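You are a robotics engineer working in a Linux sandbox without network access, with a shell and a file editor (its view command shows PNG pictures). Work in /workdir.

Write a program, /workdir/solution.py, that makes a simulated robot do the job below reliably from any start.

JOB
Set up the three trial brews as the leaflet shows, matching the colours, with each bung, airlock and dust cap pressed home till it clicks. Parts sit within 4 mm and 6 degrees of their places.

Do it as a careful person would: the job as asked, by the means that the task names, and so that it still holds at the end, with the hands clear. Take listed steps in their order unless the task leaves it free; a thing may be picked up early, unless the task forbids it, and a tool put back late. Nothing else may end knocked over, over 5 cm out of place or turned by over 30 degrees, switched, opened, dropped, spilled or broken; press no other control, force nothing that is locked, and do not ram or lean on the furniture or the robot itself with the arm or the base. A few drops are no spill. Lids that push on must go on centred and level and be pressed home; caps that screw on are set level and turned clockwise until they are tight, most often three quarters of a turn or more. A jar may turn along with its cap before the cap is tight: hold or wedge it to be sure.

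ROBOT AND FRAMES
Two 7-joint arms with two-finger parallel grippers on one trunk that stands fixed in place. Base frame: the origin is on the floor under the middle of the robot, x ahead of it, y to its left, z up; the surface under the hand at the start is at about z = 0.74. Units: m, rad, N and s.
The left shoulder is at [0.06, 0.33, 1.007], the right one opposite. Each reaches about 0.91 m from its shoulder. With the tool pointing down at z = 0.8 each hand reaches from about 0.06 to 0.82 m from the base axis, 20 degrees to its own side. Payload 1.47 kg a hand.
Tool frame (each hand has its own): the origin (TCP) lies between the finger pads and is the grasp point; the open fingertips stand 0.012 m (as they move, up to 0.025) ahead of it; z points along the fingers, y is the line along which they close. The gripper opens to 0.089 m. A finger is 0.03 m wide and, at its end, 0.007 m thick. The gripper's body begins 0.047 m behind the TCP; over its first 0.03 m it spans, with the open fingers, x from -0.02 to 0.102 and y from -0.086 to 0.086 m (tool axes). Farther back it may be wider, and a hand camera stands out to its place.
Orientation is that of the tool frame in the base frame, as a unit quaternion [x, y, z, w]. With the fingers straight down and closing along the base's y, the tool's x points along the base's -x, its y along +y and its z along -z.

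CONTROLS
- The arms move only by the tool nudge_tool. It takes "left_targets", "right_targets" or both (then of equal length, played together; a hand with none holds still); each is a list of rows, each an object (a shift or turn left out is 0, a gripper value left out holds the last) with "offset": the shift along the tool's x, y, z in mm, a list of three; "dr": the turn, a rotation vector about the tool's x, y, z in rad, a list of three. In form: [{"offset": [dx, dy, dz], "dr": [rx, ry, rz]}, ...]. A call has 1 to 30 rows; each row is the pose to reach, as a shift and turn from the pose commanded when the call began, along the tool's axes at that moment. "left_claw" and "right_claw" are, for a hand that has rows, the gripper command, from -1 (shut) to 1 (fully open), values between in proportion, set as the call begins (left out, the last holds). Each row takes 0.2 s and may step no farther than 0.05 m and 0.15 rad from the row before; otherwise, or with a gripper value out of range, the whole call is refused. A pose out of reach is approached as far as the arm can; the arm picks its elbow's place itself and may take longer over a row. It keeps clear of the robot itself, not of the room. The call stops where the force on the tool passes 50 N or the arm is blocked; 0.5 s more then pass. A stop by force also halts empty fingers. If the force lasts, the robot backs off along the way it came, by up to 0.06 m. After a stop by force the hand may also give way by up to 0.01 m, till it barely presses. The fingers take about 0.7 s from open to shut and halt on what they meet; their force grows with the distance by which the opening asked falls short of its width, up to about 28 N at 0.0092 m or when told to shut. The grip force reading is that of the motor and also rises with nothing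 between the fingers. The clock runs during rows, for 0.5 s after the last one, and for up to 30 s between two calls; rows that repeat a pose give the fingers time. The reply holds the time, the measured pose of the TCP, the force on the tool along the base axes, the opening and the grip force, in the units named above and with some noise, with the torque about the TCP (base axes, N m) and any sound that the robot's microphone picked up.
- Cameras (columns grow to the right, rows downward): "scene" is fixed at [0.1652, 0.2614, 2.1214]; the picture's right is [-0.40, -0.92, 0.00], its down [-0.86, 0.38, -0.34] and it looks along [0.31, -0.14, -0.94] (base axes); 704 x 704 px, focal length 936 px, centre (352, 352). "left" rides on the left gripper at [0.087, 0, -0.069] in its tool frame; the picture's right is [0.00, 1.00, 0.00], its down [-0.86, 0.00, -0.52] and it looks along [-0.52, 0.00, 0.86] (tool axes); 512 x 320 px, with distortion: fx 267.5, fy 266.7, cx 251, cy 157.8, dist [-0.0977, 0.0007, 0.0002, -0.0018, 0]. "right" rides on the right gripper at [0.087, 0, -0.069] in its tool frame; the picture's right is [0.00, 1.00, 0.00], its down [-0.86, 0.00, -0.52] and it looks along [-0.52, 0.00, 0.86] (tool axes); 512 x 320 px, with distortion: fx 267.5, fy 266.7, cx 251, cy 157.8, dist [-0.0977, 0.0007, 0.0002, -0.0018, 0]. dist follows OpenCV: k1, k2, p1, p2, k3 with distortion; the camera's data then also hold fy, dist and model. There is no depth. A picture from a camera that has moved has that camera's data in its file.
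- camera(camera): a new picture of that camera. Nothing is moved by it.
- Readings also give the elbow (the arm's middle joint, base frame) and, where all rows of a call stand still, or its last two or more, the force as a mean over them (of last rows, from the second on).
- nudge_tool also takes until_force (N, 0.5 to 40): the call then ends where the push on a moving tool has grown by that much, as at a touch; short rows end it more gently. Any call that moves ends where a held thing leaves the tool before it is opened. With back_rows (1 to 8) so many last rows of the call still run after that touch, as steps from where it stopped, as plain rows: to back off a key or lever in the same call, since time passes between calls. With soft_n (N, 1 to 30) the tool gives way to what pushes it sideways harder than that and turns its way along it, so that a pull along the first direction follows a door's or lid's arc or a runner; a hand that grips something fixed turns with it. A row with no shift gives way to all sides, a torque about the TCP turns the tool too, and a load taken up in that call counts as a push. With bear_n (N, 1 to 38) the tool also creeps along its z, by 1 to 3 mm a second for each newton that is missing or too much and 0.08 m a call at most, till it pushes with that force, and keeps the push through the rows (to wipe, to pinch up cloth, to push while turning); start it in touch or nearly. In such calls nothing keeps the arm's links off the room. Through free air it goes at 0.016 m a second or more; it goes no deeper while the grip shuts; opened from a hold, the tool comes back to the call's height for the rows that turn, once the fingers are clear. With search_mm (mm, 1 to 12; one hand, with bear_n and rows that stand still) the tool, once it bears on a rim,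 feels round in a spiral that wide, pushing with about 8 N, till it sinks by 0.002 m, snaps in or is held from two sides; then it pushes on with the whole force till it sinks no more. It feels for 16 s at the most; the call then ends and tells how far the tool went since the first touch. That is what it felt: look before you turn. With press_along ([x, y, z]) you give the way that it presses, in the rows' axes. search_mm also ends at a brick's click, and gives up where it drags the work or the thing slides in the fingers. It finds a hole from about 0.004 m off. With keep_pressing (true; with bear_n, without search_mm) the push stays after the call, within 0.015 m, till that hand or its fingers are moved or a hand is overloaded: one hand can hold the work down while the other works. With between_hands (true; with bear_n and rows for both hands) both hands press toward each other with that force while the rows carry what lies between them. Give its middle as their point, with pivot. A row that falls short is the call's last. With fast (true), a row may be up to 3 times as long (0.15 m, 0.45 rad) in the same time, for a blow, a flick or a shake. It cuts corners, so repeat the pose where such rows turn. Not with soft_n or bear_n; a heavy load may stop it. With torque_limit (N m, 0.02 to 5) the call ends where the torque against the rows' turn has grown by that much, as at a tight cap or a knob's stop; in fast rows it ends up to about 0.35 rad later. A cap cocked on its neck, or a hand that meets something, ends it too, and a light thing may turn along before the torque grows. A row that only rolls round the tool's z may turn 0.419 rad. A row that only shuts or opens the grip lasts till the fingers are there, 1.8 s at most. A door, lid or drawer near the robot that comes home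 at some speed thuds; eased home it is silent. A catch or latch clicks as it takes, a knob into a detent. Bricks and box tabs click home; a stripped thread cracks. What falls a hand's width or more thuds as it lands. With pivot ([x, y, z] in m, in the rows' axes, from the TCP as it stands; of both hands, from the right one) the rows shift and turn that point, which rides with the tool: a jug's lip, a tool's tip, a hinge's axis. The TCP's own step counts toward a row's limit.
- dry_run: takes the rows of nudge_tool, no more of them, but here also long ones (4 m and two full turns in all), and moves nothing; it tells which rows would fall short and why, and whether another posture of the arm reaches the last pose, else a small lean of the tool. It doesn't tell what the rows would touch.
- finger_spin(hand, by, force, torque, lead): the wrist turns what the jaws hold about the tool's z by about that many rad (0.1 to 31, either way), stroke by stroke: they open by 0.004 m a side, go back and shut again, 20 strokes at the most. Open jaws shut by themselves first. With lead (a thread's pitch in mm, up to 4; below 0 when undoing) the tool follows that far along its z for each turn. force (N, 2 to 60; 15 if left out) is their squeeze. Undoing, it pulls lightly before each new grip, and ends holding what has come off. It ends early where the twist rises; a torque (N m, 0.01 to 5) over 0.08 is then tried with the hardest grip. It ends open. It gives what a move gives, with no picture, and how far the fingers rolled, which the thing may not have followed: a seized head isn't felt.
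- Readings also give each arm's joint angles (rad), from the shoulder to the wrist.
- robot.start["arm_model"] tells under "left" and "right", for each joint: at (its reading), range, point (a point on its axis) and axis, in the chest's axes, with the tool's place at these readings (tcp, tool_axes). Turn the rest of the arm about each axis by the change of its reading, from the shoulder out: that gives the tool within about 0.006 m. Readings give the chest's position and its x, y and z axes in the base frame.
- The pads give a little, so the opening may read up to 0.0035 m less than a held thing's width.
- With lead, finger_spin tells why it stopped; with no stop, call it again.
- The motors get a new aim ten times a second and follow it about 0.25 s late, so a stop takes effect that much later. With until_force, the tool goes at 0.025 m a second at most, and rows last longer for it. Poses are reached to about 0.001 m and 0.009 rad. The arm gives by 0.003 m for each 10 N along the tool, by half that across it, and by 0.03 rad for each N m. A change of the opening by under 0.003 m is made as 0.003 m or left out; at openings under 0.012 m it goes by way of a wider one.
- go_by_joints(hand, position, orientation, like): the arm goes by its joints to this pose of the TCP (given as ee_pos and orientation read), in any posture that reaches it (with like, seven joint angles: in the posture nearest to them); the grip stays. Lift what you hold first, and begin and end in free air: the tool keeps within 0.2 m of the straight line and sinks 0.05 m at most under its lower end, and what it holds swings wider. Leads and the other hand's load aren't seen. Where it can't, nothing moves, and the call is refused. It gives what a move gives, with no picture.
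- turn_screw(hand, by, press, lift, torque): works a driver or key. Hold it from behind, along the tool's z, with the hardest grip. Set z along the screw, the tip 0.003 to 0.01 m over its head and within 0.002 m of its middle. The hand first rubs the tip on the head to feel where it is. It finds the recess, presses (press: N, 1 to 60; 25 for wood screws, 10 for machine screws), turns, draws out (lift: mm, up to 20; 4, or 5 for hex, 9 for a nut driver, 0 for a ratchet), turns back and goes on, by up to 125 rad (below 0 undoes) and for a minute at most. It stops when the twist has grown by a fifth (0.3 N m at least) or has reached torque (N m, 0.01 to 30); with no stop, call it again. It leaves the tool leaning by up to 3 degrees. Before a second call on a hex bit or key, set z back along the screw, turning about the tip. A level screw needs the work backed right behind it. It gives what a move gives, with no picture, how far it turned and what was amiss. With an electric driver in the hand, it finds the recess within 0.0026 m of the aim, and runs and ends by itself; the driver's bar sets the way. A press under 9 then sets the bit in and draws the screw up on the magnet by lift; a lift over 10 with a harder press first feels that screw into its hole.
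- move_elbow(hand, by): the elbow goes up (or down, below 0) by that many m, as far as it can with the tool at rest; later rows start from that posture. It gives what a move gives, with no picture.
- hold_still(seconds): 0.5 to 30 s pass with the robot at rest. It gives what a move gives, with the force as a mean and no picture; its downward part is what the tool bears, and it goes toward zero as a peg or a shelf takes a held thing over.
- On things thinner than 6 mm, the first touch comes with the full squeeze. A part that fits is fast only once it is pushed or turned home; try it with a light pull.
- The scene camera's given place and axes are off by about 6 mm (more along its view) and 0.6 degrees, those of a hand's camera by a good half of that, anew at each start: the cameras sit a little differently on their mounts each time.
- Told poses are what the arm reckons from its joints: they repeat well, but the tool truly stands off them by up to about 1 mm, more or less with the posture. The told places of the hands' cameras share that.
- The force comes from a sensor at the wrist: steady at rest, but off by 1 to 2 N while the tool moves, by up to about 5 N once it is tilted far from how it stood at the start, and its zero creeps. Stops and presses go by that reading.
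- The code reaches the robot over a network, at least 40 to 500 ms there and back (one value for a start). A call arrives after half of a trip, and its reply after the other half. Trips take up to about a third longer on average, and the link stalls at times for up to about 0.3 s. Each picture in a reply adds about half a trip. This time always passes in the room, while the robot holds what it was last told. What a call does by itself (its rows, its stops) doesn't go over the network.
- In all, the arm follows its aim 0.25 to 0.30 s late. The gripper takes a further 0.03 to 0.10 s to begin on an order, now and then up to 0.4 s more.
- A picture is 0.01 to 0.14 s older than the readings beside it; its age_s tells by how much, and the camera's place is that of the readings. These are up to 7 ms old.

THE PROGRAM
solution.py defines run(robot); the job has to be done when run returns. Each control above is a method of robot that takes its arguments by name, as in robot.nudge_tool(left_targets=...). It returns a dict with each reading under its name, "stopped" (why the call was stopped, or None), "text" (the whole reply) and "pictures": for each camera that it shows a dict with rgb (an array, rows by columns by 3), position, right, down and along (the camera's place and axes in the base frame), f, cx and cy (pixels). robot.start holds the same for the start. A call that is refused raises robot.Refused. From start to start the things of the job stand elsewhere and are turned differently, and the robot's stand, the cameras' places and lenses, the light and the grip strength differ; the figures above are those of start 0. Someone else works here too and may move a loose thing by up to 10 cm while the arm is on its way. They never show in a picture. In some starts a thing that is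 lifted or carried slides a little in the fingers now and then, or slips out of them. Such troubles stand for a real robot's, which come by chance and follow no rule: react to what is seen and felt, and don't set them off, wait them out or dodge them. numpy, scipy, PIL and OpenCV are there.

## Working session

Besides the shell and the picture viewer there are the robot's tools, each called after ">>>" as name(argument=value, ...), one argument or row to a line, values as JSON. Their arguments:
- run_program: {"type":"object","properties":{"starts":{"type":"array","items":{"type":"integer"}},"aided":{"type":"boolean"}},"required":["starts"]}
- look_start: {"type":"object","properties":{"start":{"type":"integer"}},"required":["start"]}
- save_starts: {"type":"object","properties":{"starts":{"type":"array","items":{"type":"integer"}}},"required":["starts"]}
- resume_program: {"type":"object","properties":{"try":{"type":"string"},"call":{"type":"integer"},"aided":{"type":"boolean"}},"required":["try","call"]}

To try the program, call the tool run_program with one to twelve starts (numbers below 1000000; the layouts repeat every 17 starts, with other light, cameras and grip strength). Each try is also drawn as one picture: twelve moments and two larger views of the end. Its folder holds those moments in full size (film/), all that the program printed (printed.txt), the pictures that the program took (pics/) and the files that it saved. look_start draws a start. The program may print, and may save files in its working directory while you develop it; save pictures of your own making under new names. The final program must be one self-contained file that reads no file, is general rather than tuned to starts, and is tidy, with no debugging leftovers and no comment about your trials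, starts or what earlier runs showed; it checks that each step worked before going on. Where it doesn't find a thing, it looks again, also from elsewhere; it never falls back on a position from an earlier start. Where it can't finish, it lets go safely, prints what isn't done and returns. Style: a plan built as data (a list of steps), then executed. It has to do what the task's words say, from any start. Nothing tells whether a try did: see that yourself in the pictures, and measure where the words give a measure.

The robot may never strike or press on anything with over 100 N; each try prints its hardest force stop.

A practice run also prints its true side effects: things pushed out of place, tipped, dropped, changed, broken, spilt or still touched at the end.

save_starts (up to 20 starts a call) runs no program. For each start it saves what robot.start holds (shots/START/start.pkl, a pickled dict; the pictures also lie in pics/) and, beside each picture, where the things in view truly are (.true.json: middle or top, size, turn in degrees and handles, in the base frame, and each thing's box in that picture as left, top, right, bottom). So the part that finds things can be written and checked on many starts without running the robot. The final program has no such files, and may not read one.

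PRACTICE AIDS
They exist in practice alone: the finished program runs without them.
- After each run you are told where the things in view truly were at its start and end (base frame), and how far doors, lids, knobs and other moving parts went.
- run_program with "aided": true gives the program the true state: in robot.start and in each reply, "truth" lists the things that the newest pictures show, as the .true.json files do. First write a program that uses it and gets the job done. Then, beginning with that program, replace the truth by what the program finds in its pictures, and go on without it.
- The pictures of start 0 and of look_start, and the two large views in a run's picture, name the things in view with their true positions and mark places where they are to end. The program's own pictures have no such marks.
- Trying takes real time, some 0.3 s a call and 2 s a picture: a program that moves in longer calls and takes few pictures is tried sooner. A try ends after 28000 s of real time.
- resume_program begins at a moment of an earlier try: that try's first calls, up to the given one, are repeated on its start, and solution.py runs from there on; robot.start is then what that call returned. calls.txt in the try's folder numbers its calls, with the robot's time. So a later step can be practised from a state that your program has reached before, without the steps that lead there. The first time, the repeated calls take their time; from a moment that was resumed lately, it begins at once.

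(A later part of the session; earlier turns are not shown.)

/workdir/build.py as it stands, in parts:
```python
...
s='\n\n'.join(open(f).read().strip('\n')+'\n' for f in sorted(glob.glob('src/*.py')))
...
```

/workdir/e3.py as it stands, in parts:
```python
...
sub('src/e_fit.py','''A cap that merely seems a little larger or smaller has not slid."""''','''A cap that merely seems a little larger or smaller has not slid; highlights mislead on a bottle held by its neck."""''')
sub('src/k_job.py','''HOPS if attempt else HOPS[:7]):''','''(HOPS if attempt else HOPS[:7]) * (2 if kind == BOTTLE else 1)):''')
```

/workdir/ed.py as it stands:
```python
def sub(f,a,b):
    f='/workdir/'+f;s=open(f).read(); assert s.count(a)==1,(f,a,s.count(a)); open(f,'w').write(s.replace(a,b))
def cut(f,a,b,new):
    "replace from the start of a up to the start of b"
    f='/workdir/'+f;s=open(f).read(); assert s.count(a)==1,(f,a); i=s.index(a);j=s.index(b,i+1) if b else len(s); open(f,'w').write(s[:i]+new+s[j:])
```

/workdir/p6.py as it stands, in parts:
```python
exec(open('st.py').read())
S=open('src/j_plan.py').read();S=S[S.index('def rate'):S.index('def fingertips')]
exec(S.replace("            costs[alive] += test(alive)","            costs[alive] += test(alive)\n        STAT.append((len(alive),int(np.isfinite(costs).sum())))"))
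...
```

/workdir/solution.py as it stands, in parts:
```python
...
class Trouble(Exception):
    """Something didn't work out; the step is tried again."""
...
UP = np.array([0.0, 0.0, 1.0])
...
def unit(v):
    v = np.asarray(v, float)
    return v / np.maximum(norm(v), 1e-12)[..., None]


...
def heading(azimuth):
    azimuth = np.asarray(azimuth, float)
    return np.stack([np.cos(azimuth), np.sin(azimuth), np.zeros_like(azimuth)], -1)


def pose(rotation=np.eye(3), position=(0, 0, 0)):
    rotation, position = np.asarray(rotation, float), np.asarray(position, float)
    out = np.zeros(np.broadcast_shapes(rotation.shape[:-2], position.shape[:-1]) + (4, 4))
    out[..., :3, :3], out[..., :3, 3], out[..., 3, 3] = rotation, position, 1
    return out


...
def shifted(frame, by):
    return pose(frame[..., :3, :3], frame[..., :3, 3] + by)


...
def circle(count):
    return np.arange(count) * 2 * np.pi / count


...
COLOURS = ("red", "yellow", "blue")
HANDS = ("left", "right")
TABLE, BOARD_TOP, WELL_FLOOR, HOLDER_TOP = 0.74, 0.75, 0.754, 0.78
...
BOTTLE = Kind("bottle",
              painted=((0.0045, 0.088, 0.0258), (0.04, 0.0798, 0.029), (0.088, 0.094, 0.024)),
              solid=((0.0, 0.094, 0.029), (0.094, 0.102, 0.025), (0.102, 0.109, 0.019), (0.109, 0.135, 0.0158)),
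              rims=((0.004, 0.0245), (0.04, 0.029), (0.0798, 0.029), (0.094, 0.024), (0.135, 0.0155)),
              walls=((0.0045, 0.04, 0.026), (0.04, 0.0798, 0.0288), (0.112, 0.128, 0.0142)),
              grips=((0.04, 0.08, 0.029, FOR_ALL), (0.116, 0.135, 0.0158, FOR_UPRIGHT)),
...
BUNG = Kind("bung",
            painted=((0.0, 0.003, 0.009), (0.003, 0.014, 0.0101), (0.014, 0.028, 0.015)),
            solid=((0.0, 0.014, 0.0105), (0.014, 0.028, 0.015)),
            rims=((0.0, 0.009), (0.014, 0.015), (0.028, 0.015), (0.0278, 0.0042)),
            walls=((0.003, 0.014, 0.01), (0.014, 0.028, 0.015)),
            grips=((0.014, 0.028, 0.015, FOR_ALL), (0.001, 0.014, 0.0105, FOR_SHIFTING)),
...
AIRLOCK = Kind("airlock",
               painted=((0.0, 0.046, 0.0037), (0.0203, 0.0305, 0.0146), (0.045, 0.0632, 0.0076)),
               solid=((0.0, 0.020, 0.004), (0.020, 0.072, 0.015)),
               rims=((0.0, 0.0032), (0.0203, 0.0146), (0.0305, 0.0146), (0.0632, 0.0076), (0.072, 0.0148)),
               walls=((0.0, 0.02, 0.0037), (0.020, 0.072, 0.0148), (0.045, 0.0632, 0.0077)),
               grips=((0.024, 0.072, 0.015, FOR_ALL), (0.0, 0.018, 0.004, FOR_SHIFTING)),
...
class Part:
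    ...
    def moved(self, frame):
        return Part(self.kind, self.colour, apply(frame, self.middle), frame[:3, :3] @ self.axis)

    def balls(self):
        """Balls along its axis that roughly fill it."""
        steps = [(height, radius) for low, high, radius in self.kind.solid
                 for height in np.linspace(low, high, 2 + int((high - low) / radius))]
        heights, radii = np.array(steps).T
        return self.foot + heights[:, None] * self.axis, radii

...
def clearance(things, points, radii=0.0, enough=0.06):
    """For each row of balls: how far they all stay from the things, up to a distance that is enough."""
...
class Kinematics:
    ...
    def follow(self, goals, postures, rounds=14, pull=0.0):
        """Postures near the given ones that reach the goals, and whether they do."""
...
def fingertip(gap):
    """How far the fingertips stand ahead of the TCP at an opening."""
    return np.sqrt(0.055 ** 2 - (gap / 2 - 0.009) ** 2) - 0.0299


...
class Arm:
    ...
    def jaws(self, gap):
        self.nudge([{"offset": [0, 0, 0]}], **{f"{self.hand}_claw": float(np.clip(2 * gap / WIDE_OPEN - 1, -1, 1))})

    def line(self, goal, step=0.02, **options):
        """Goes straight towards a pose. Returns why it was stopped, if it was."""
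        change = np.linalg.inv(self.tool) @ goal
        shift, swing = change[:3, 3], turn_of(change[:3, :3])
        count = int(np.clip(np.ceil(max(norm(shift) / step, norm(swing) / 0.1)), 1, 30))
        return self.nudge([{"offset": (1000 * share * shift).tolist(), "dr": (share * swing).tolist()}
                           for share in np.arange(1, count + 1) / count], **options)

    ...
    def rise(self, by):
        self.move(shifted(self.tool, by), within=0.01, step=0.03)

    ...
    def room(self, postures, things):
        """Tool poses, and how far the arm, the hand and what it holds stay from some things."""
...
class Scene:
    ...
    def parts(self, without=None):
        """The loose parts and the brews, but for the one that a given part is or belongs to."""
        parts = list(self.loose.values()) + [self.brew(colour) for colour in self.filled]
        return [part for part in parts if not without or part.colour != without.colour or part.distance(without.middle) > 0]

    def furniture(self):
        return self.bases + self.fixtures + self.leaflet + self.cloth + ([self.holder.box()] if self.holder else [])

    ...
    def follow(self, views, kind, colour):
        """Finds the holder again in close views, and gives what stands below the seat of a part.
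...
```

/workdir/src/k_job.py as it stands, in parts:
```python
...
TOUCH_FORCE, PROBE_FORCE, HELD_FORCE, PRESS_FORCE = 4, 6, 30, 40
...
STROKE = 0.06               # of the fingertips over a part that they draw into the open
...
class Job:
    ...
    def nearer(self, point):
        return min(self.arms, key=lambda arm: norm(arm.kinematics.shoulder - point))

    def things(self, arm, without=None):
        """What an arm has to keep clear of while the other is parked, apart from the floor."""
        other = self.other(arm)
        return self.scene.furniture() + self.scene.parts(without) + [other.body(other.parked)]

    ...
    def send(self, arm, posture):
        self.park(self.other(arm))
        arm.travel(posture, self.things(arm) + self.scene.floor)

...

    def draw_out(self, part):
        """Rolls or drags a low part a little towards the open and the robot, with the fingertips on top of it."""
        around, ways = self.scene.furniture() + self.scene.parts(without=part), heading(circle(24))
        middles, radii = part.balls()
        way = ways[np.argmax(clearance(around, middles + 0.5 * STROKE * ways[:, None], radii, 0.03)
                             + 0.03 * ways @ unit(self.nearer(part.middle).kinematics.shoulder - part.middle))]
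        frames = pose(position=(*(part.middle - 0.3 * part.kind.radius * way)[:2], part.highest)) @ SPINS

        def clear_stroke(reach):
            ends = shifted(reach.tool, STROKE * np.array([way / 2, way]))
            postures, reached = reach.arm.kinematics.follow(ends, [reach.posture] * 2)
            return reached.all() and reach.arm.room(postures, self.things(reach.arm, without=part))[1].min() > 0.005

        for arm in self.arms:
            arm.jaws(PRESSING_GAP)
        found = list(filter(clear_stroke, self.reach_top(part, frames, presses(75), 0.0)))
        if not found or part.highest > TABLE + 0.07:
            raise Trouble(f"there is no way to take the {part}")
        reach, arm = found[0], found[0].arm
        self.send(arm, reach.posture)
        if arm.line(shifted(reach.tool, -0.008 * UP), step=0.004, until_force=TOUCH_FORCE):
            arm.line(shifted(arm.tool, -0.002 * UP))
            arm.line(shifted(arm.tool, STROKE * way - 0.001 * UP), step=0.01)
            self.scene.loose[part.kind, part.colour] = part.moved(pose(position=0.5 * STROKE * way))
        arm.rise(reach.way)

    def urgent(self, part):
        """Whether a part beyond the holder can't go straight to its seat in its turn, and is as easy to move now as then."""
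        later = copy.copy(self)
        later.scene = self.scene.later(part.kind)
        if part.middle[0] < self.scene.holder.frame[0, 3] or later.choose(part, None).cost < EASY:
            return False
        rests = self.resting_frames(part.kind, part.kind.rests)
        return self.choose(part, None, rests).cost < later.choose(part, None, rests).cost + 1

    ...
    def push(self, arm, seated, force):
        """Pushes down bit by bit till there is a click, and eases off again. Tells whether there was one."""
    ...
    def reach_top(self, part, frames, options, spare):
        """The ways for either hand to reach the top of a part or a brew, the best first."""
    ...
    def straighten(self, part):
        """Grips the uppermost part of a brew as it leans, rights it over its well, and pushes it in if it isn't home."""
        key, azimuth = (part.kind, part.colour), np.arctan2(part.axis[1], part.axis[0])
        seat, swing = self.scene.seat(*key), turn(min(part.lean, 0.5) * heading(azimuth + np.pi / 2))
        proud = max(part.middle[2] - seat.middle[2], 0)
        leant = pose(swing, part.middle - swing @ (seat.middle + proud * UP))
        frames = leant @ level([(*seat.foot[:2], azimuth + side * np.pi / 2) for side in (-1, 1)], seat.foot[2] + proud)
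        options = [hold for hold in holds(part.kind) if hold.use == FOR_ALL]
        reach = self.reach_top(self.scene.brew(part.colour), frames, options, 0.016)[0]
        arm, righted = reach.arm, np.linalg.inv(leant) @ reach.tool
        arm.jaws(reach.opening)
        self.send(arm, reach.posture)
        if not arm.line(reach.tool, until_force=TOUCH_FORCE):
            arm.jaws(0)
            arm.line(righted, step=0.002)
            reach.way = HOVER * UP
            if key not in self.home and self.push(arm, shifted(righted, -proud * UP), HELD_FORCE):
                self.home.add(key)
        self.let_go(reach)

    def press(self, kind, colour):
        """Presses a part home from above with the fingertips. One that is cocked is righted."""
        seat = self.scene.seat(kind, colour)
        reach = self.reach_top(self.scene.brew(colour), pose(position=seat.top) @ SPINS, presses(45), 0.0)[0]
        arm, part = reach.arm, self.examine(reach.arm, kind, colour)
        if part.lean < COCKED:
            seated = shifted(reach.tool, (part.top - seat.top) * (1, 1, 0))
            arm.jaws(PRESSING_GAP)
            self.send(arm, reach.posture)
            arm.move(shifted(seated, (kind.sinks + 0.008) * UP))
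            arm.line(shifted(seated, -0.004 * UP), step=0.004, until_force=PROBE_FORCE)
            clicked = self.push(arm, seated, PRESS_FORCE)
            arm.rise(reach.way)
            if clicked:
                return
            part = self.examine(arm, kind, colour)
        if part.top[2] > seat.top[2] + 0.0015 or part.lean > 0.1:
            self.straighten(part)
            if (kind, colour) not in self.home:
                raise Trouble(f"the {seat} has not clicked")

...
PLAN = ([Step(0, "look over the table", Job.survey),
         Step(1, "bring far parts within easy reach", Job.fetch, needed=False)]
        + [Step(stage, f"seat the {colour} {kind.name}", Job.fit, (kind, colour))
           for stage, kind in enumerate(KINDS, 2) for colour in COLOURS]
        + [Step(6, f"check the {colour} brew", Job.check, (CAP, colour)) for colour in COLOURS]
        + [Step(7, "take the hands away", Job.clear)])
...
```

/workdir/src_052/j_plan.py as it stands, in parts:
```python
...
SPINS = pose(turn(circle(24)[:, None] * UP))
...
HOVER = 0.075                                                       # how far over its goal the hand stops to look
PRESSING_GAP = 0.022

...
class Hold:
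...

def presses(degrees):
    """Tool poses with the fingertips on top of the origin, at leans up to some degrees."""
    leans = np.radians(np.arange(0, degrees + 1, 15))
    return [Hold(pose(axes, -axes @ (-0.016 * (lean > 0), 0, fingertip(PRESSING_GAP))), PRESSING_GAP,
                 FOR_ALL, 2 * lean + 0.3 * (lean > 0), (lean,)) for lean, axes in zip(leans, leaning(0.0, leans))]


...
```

View /workdir/v/a.png

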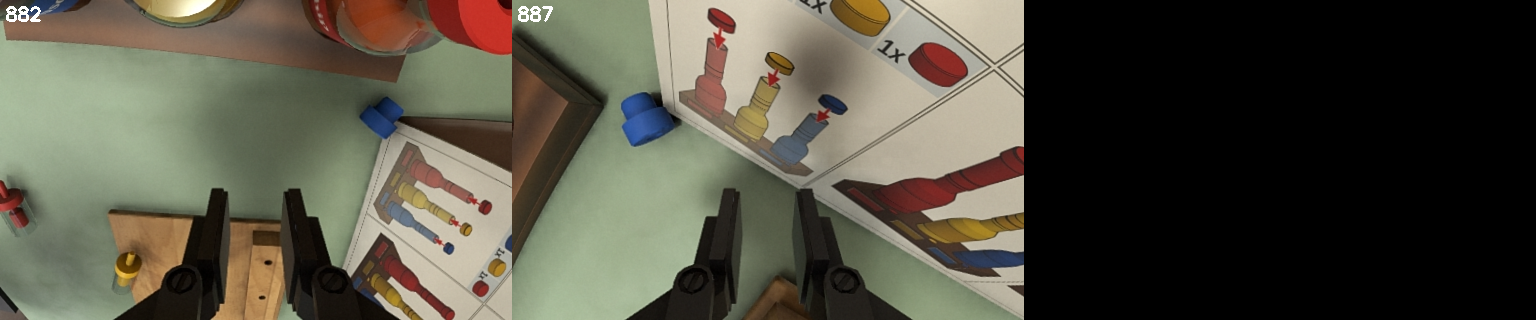

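```bash
cd /workdir && python3 - <<'EOF'
from ed import sub, cut
sub('src/j_plan.py','''def presses(degrees):
    """Tool poses with the fingertips on top of the origin, at leans up to some degrees."""
    leans = np.radians(np.arange(0, degrees + 1, 15))
    return [Hold(pose(axes, -axes @ (-0.016 * (lean > 0), 0, fingertip(PRESSING_GAP))), PRESSING_GAP,
''','''def presses(degrees, gap):
    """Tool poses with the fingertips on top of the origin, at leans up to some degrees."""
    leans = np.radians(np.arange(0, degrees + 1, 15))
    return [Hold(pose(axes, -axes @ (-0.016 * (lean > 0), 0, fingertip(gap))), gap,
''')
sub('src/j_plan.py','PRESSING_GAP = 0.022','PRESSING_GAP, DRAWING_GAP = 0.022, 0.004')
f='src/k_job.py'
sub(f,'presses(45), 0.0)','presses(45, PRESSING_GAP), 0.0)')
cut(f,'    def draw_out(self, part):','    def urgent(self','''    def draw_out(self, part):
        """Rolls or drags a low part a little towards the open and the robot, with the fingertips on top of it."""
        around, ways = self.scene.furniture() + self.scene.parts(without=part), heading(circle(24))
        middles, radii = part.balls()
        way = ways[np.argmax(clearance(around, middles + 0.5 * STROKE * ways[:, None], radii, 0.03)
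                             + 0.03 * ways @ unit(self.nearer(part.middle).kinematics.shoulder - part.middle)
                             + self.random.normal(0, 0.003, len(ways)))]
        widest = middles[radii == radii.max()].mean(0)
        frames = pose(position=(*(widest - 0.2 * part.kind.radius * way)[:2], part.highest)) @ SPINS

        def clear_stroke(reach):
            ends = shifted(reach.tool, STROKE * np.array([way / 2, way]))
            postures, reached = reach.arm.kinematics.follow(ends, [reach.posture] * 2)
            return reached.all() and reach.arm.room(postures, self.things(reach.arm, without=part))[1].min() > 0.005

        for arm in self.arms:
            arm.jaws(DRAWING_GAP)
        found = list(filter(clear_stroke, self.reach_top(part, frames, presses(75, DRAWING_GAP), 0.0)))
        if not found or part.highest > TABLE + 0.07:
            raise Trouble(f"there is no way to take the {part}")
        reach, arm = found[0], found[0].arm
        self.send(arm, reach.posture)
        if arm.line(shifted(reach.tool, -0.012 * UP), step=0.004, until_force=TOUCH_FORCE):
            arm.line(shifted(arm.tool, -0.002 * UP))
            arm.line(shifted(arm.tool, STROKE * way - 0.001 * UP), step=0.01)
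            self.scene.loose[part.kind, part.colour] = part.moved(pose(position=0.5 * STROKE * way))
        arm.rise(reach.way)

''')
sub(f,'''rights it over its well, and pushes it in if it isn't home."""''','''rights it over its well, and pushes it down."""''')
sub(f,'if key not in self.home and self.push(','if self.push(')
EOF
cat > exp10_tail.py <<'EOF'

dev_run = run
PLAN[:] = [step for step in PLAN if step.stage in (0, 7) or step.part in ((BUNG, "blue"), (AIRLOCK, "blue"))]
_init = Job.__init__
def init(s, robot):
    _init(s, robot)
    s.scene.placed = {c: [BOTTLE, BUNG] for c in COLOURS}; s.scene.placed["blue"].remove(BUNG)
    s.home = {(k, c) for c in COLOURS for k in s.scene.placed[c]}
Job.__init__ = init
Scene.filled = property(lambda s: [c for c in COLOURS if s.placed[c]] if s.holder else [])
def run(robot):
    class Shim:
        start = dict(robot.start, pictures={h: robot.camera(camera=h)["pictures"][h] for h in HANDS})
        def __getattr__(s, name): return getattr(robot, name)
    dev_run(Shim())
EOF
python3 build.py dev && cat exp10_tail.py >> solution.py; awk '$2>1025 && $2<1085' runs/052_start15/calls.txt | head -20
```

```text
2395 lines
799 1026.0 s go_by_joints
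800 1027.2 s go_by_joints
801 1028.5 s go_by_joints
802 1029.6 s hold_still
803 1029.7 s camera
804 1031.0 s go_by_joints
805 1032.2 s go_by_joints
806 1033.4 s go_by_joints
807 1034.7 s go_by_joints
808 1035.7 s hold_still
809 1035.8 s camera
810 1055.4 s go_by_joints
811 1057.3 s go_by_joints
812 1058.5 s go_by_joints
813 1059.6 s go_by_joints
814 1060.9 s go_by_joints
815 1062.3 s go_by_joints
816 1063.6 s go_by_joints
817 1065.0 s go_by_joints
818 1066.1 s hold_still
```

```bash
cd /workdir; ls; cat build.py; wc -l src/*
```

```text
br.py
build.py
c1.py
c2.py
cal.pkl
cv_.py
data.py
dev_tail.py
dev_traces.py
dump.py
dump2.py
e.py
e1.py
e2.py
e3.py
e4.py
ed.py
endpics.py
exp1.py
exp10_tail.py
exp2.py
exp3_tail.py
exp4_tail.py
exp5_tail.py
exp6_tail.py
exp7_tail.py
exp8_tail.py
exp9_tail.py
exp_lib.py
final_A.py
final_B.py
final_C.py
final_D.py
fing.py
fits.pkl
gbj.pkl
gbj2.pkl
gtb.pkl
ho.py
ih.py
inhand.py
lay.py
ld.py
m0.txt
m1.txt
m2.txt
mock
mock.py
model10.py
mont.py
o0.txt
o1.txt
p1.py
p2.py
p3.py
p4.py
p5.py
p6.py
pics
probe.py
probe_tail.py
pts.pkl
pv.py
px.pkl
q.py
q10.py
q11.py
q12.py
q13.py
q14.py
q15.py
q16.py
q17.py
q18.py
q19.py
q2.py
q20.py
q21.py
q22.py
q23.py
q24.py
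q25.py
q26.py
q27.py
q28.py
q3.py
q30.py
q31.py
q32.py
q33.py
q34.py
q35.py
q36.py
q37.py
q38.py
q39.py
q4.py
q40.py
q5.py
q6.py
r1.py
replay.py
resume_tail.py
runs
s3.pkl
seq.py
shots
sm.py
snap.py
snap17.py
solution.py
src
src_026
src_028
src_031
src_038
src_052
st.py
start0
t.py
t2.py
t3.py
tplan.py
tscene.py
v
import glob,sys
s='\n\n'.join(open(f).read().strip('\n')+'\n' for f in sorted(glob.glob('src/*.py')))
if 'dev' in sys.argv: s+=open('dev_tail.py').read().replace('exec(DEV_TRACES)',open('dev_traces.py').read())
open('solution.py','w').write(s);compile(s,'solution.py','exec');print(len(s.split('\n')),'lines')
   125 src/a_geom.py
   229 src/b_kinds.py
    86 src/c_kin.py
   224 src/d_view.py
   194 src/e_fit.py
   175 src/f_find.py
   142 src/g_parts.py
   201 src/h_arm.py
   145 src/i_scene.py
   182 src/j_plan.py
   570 src/k_job.py
  2273 total
```

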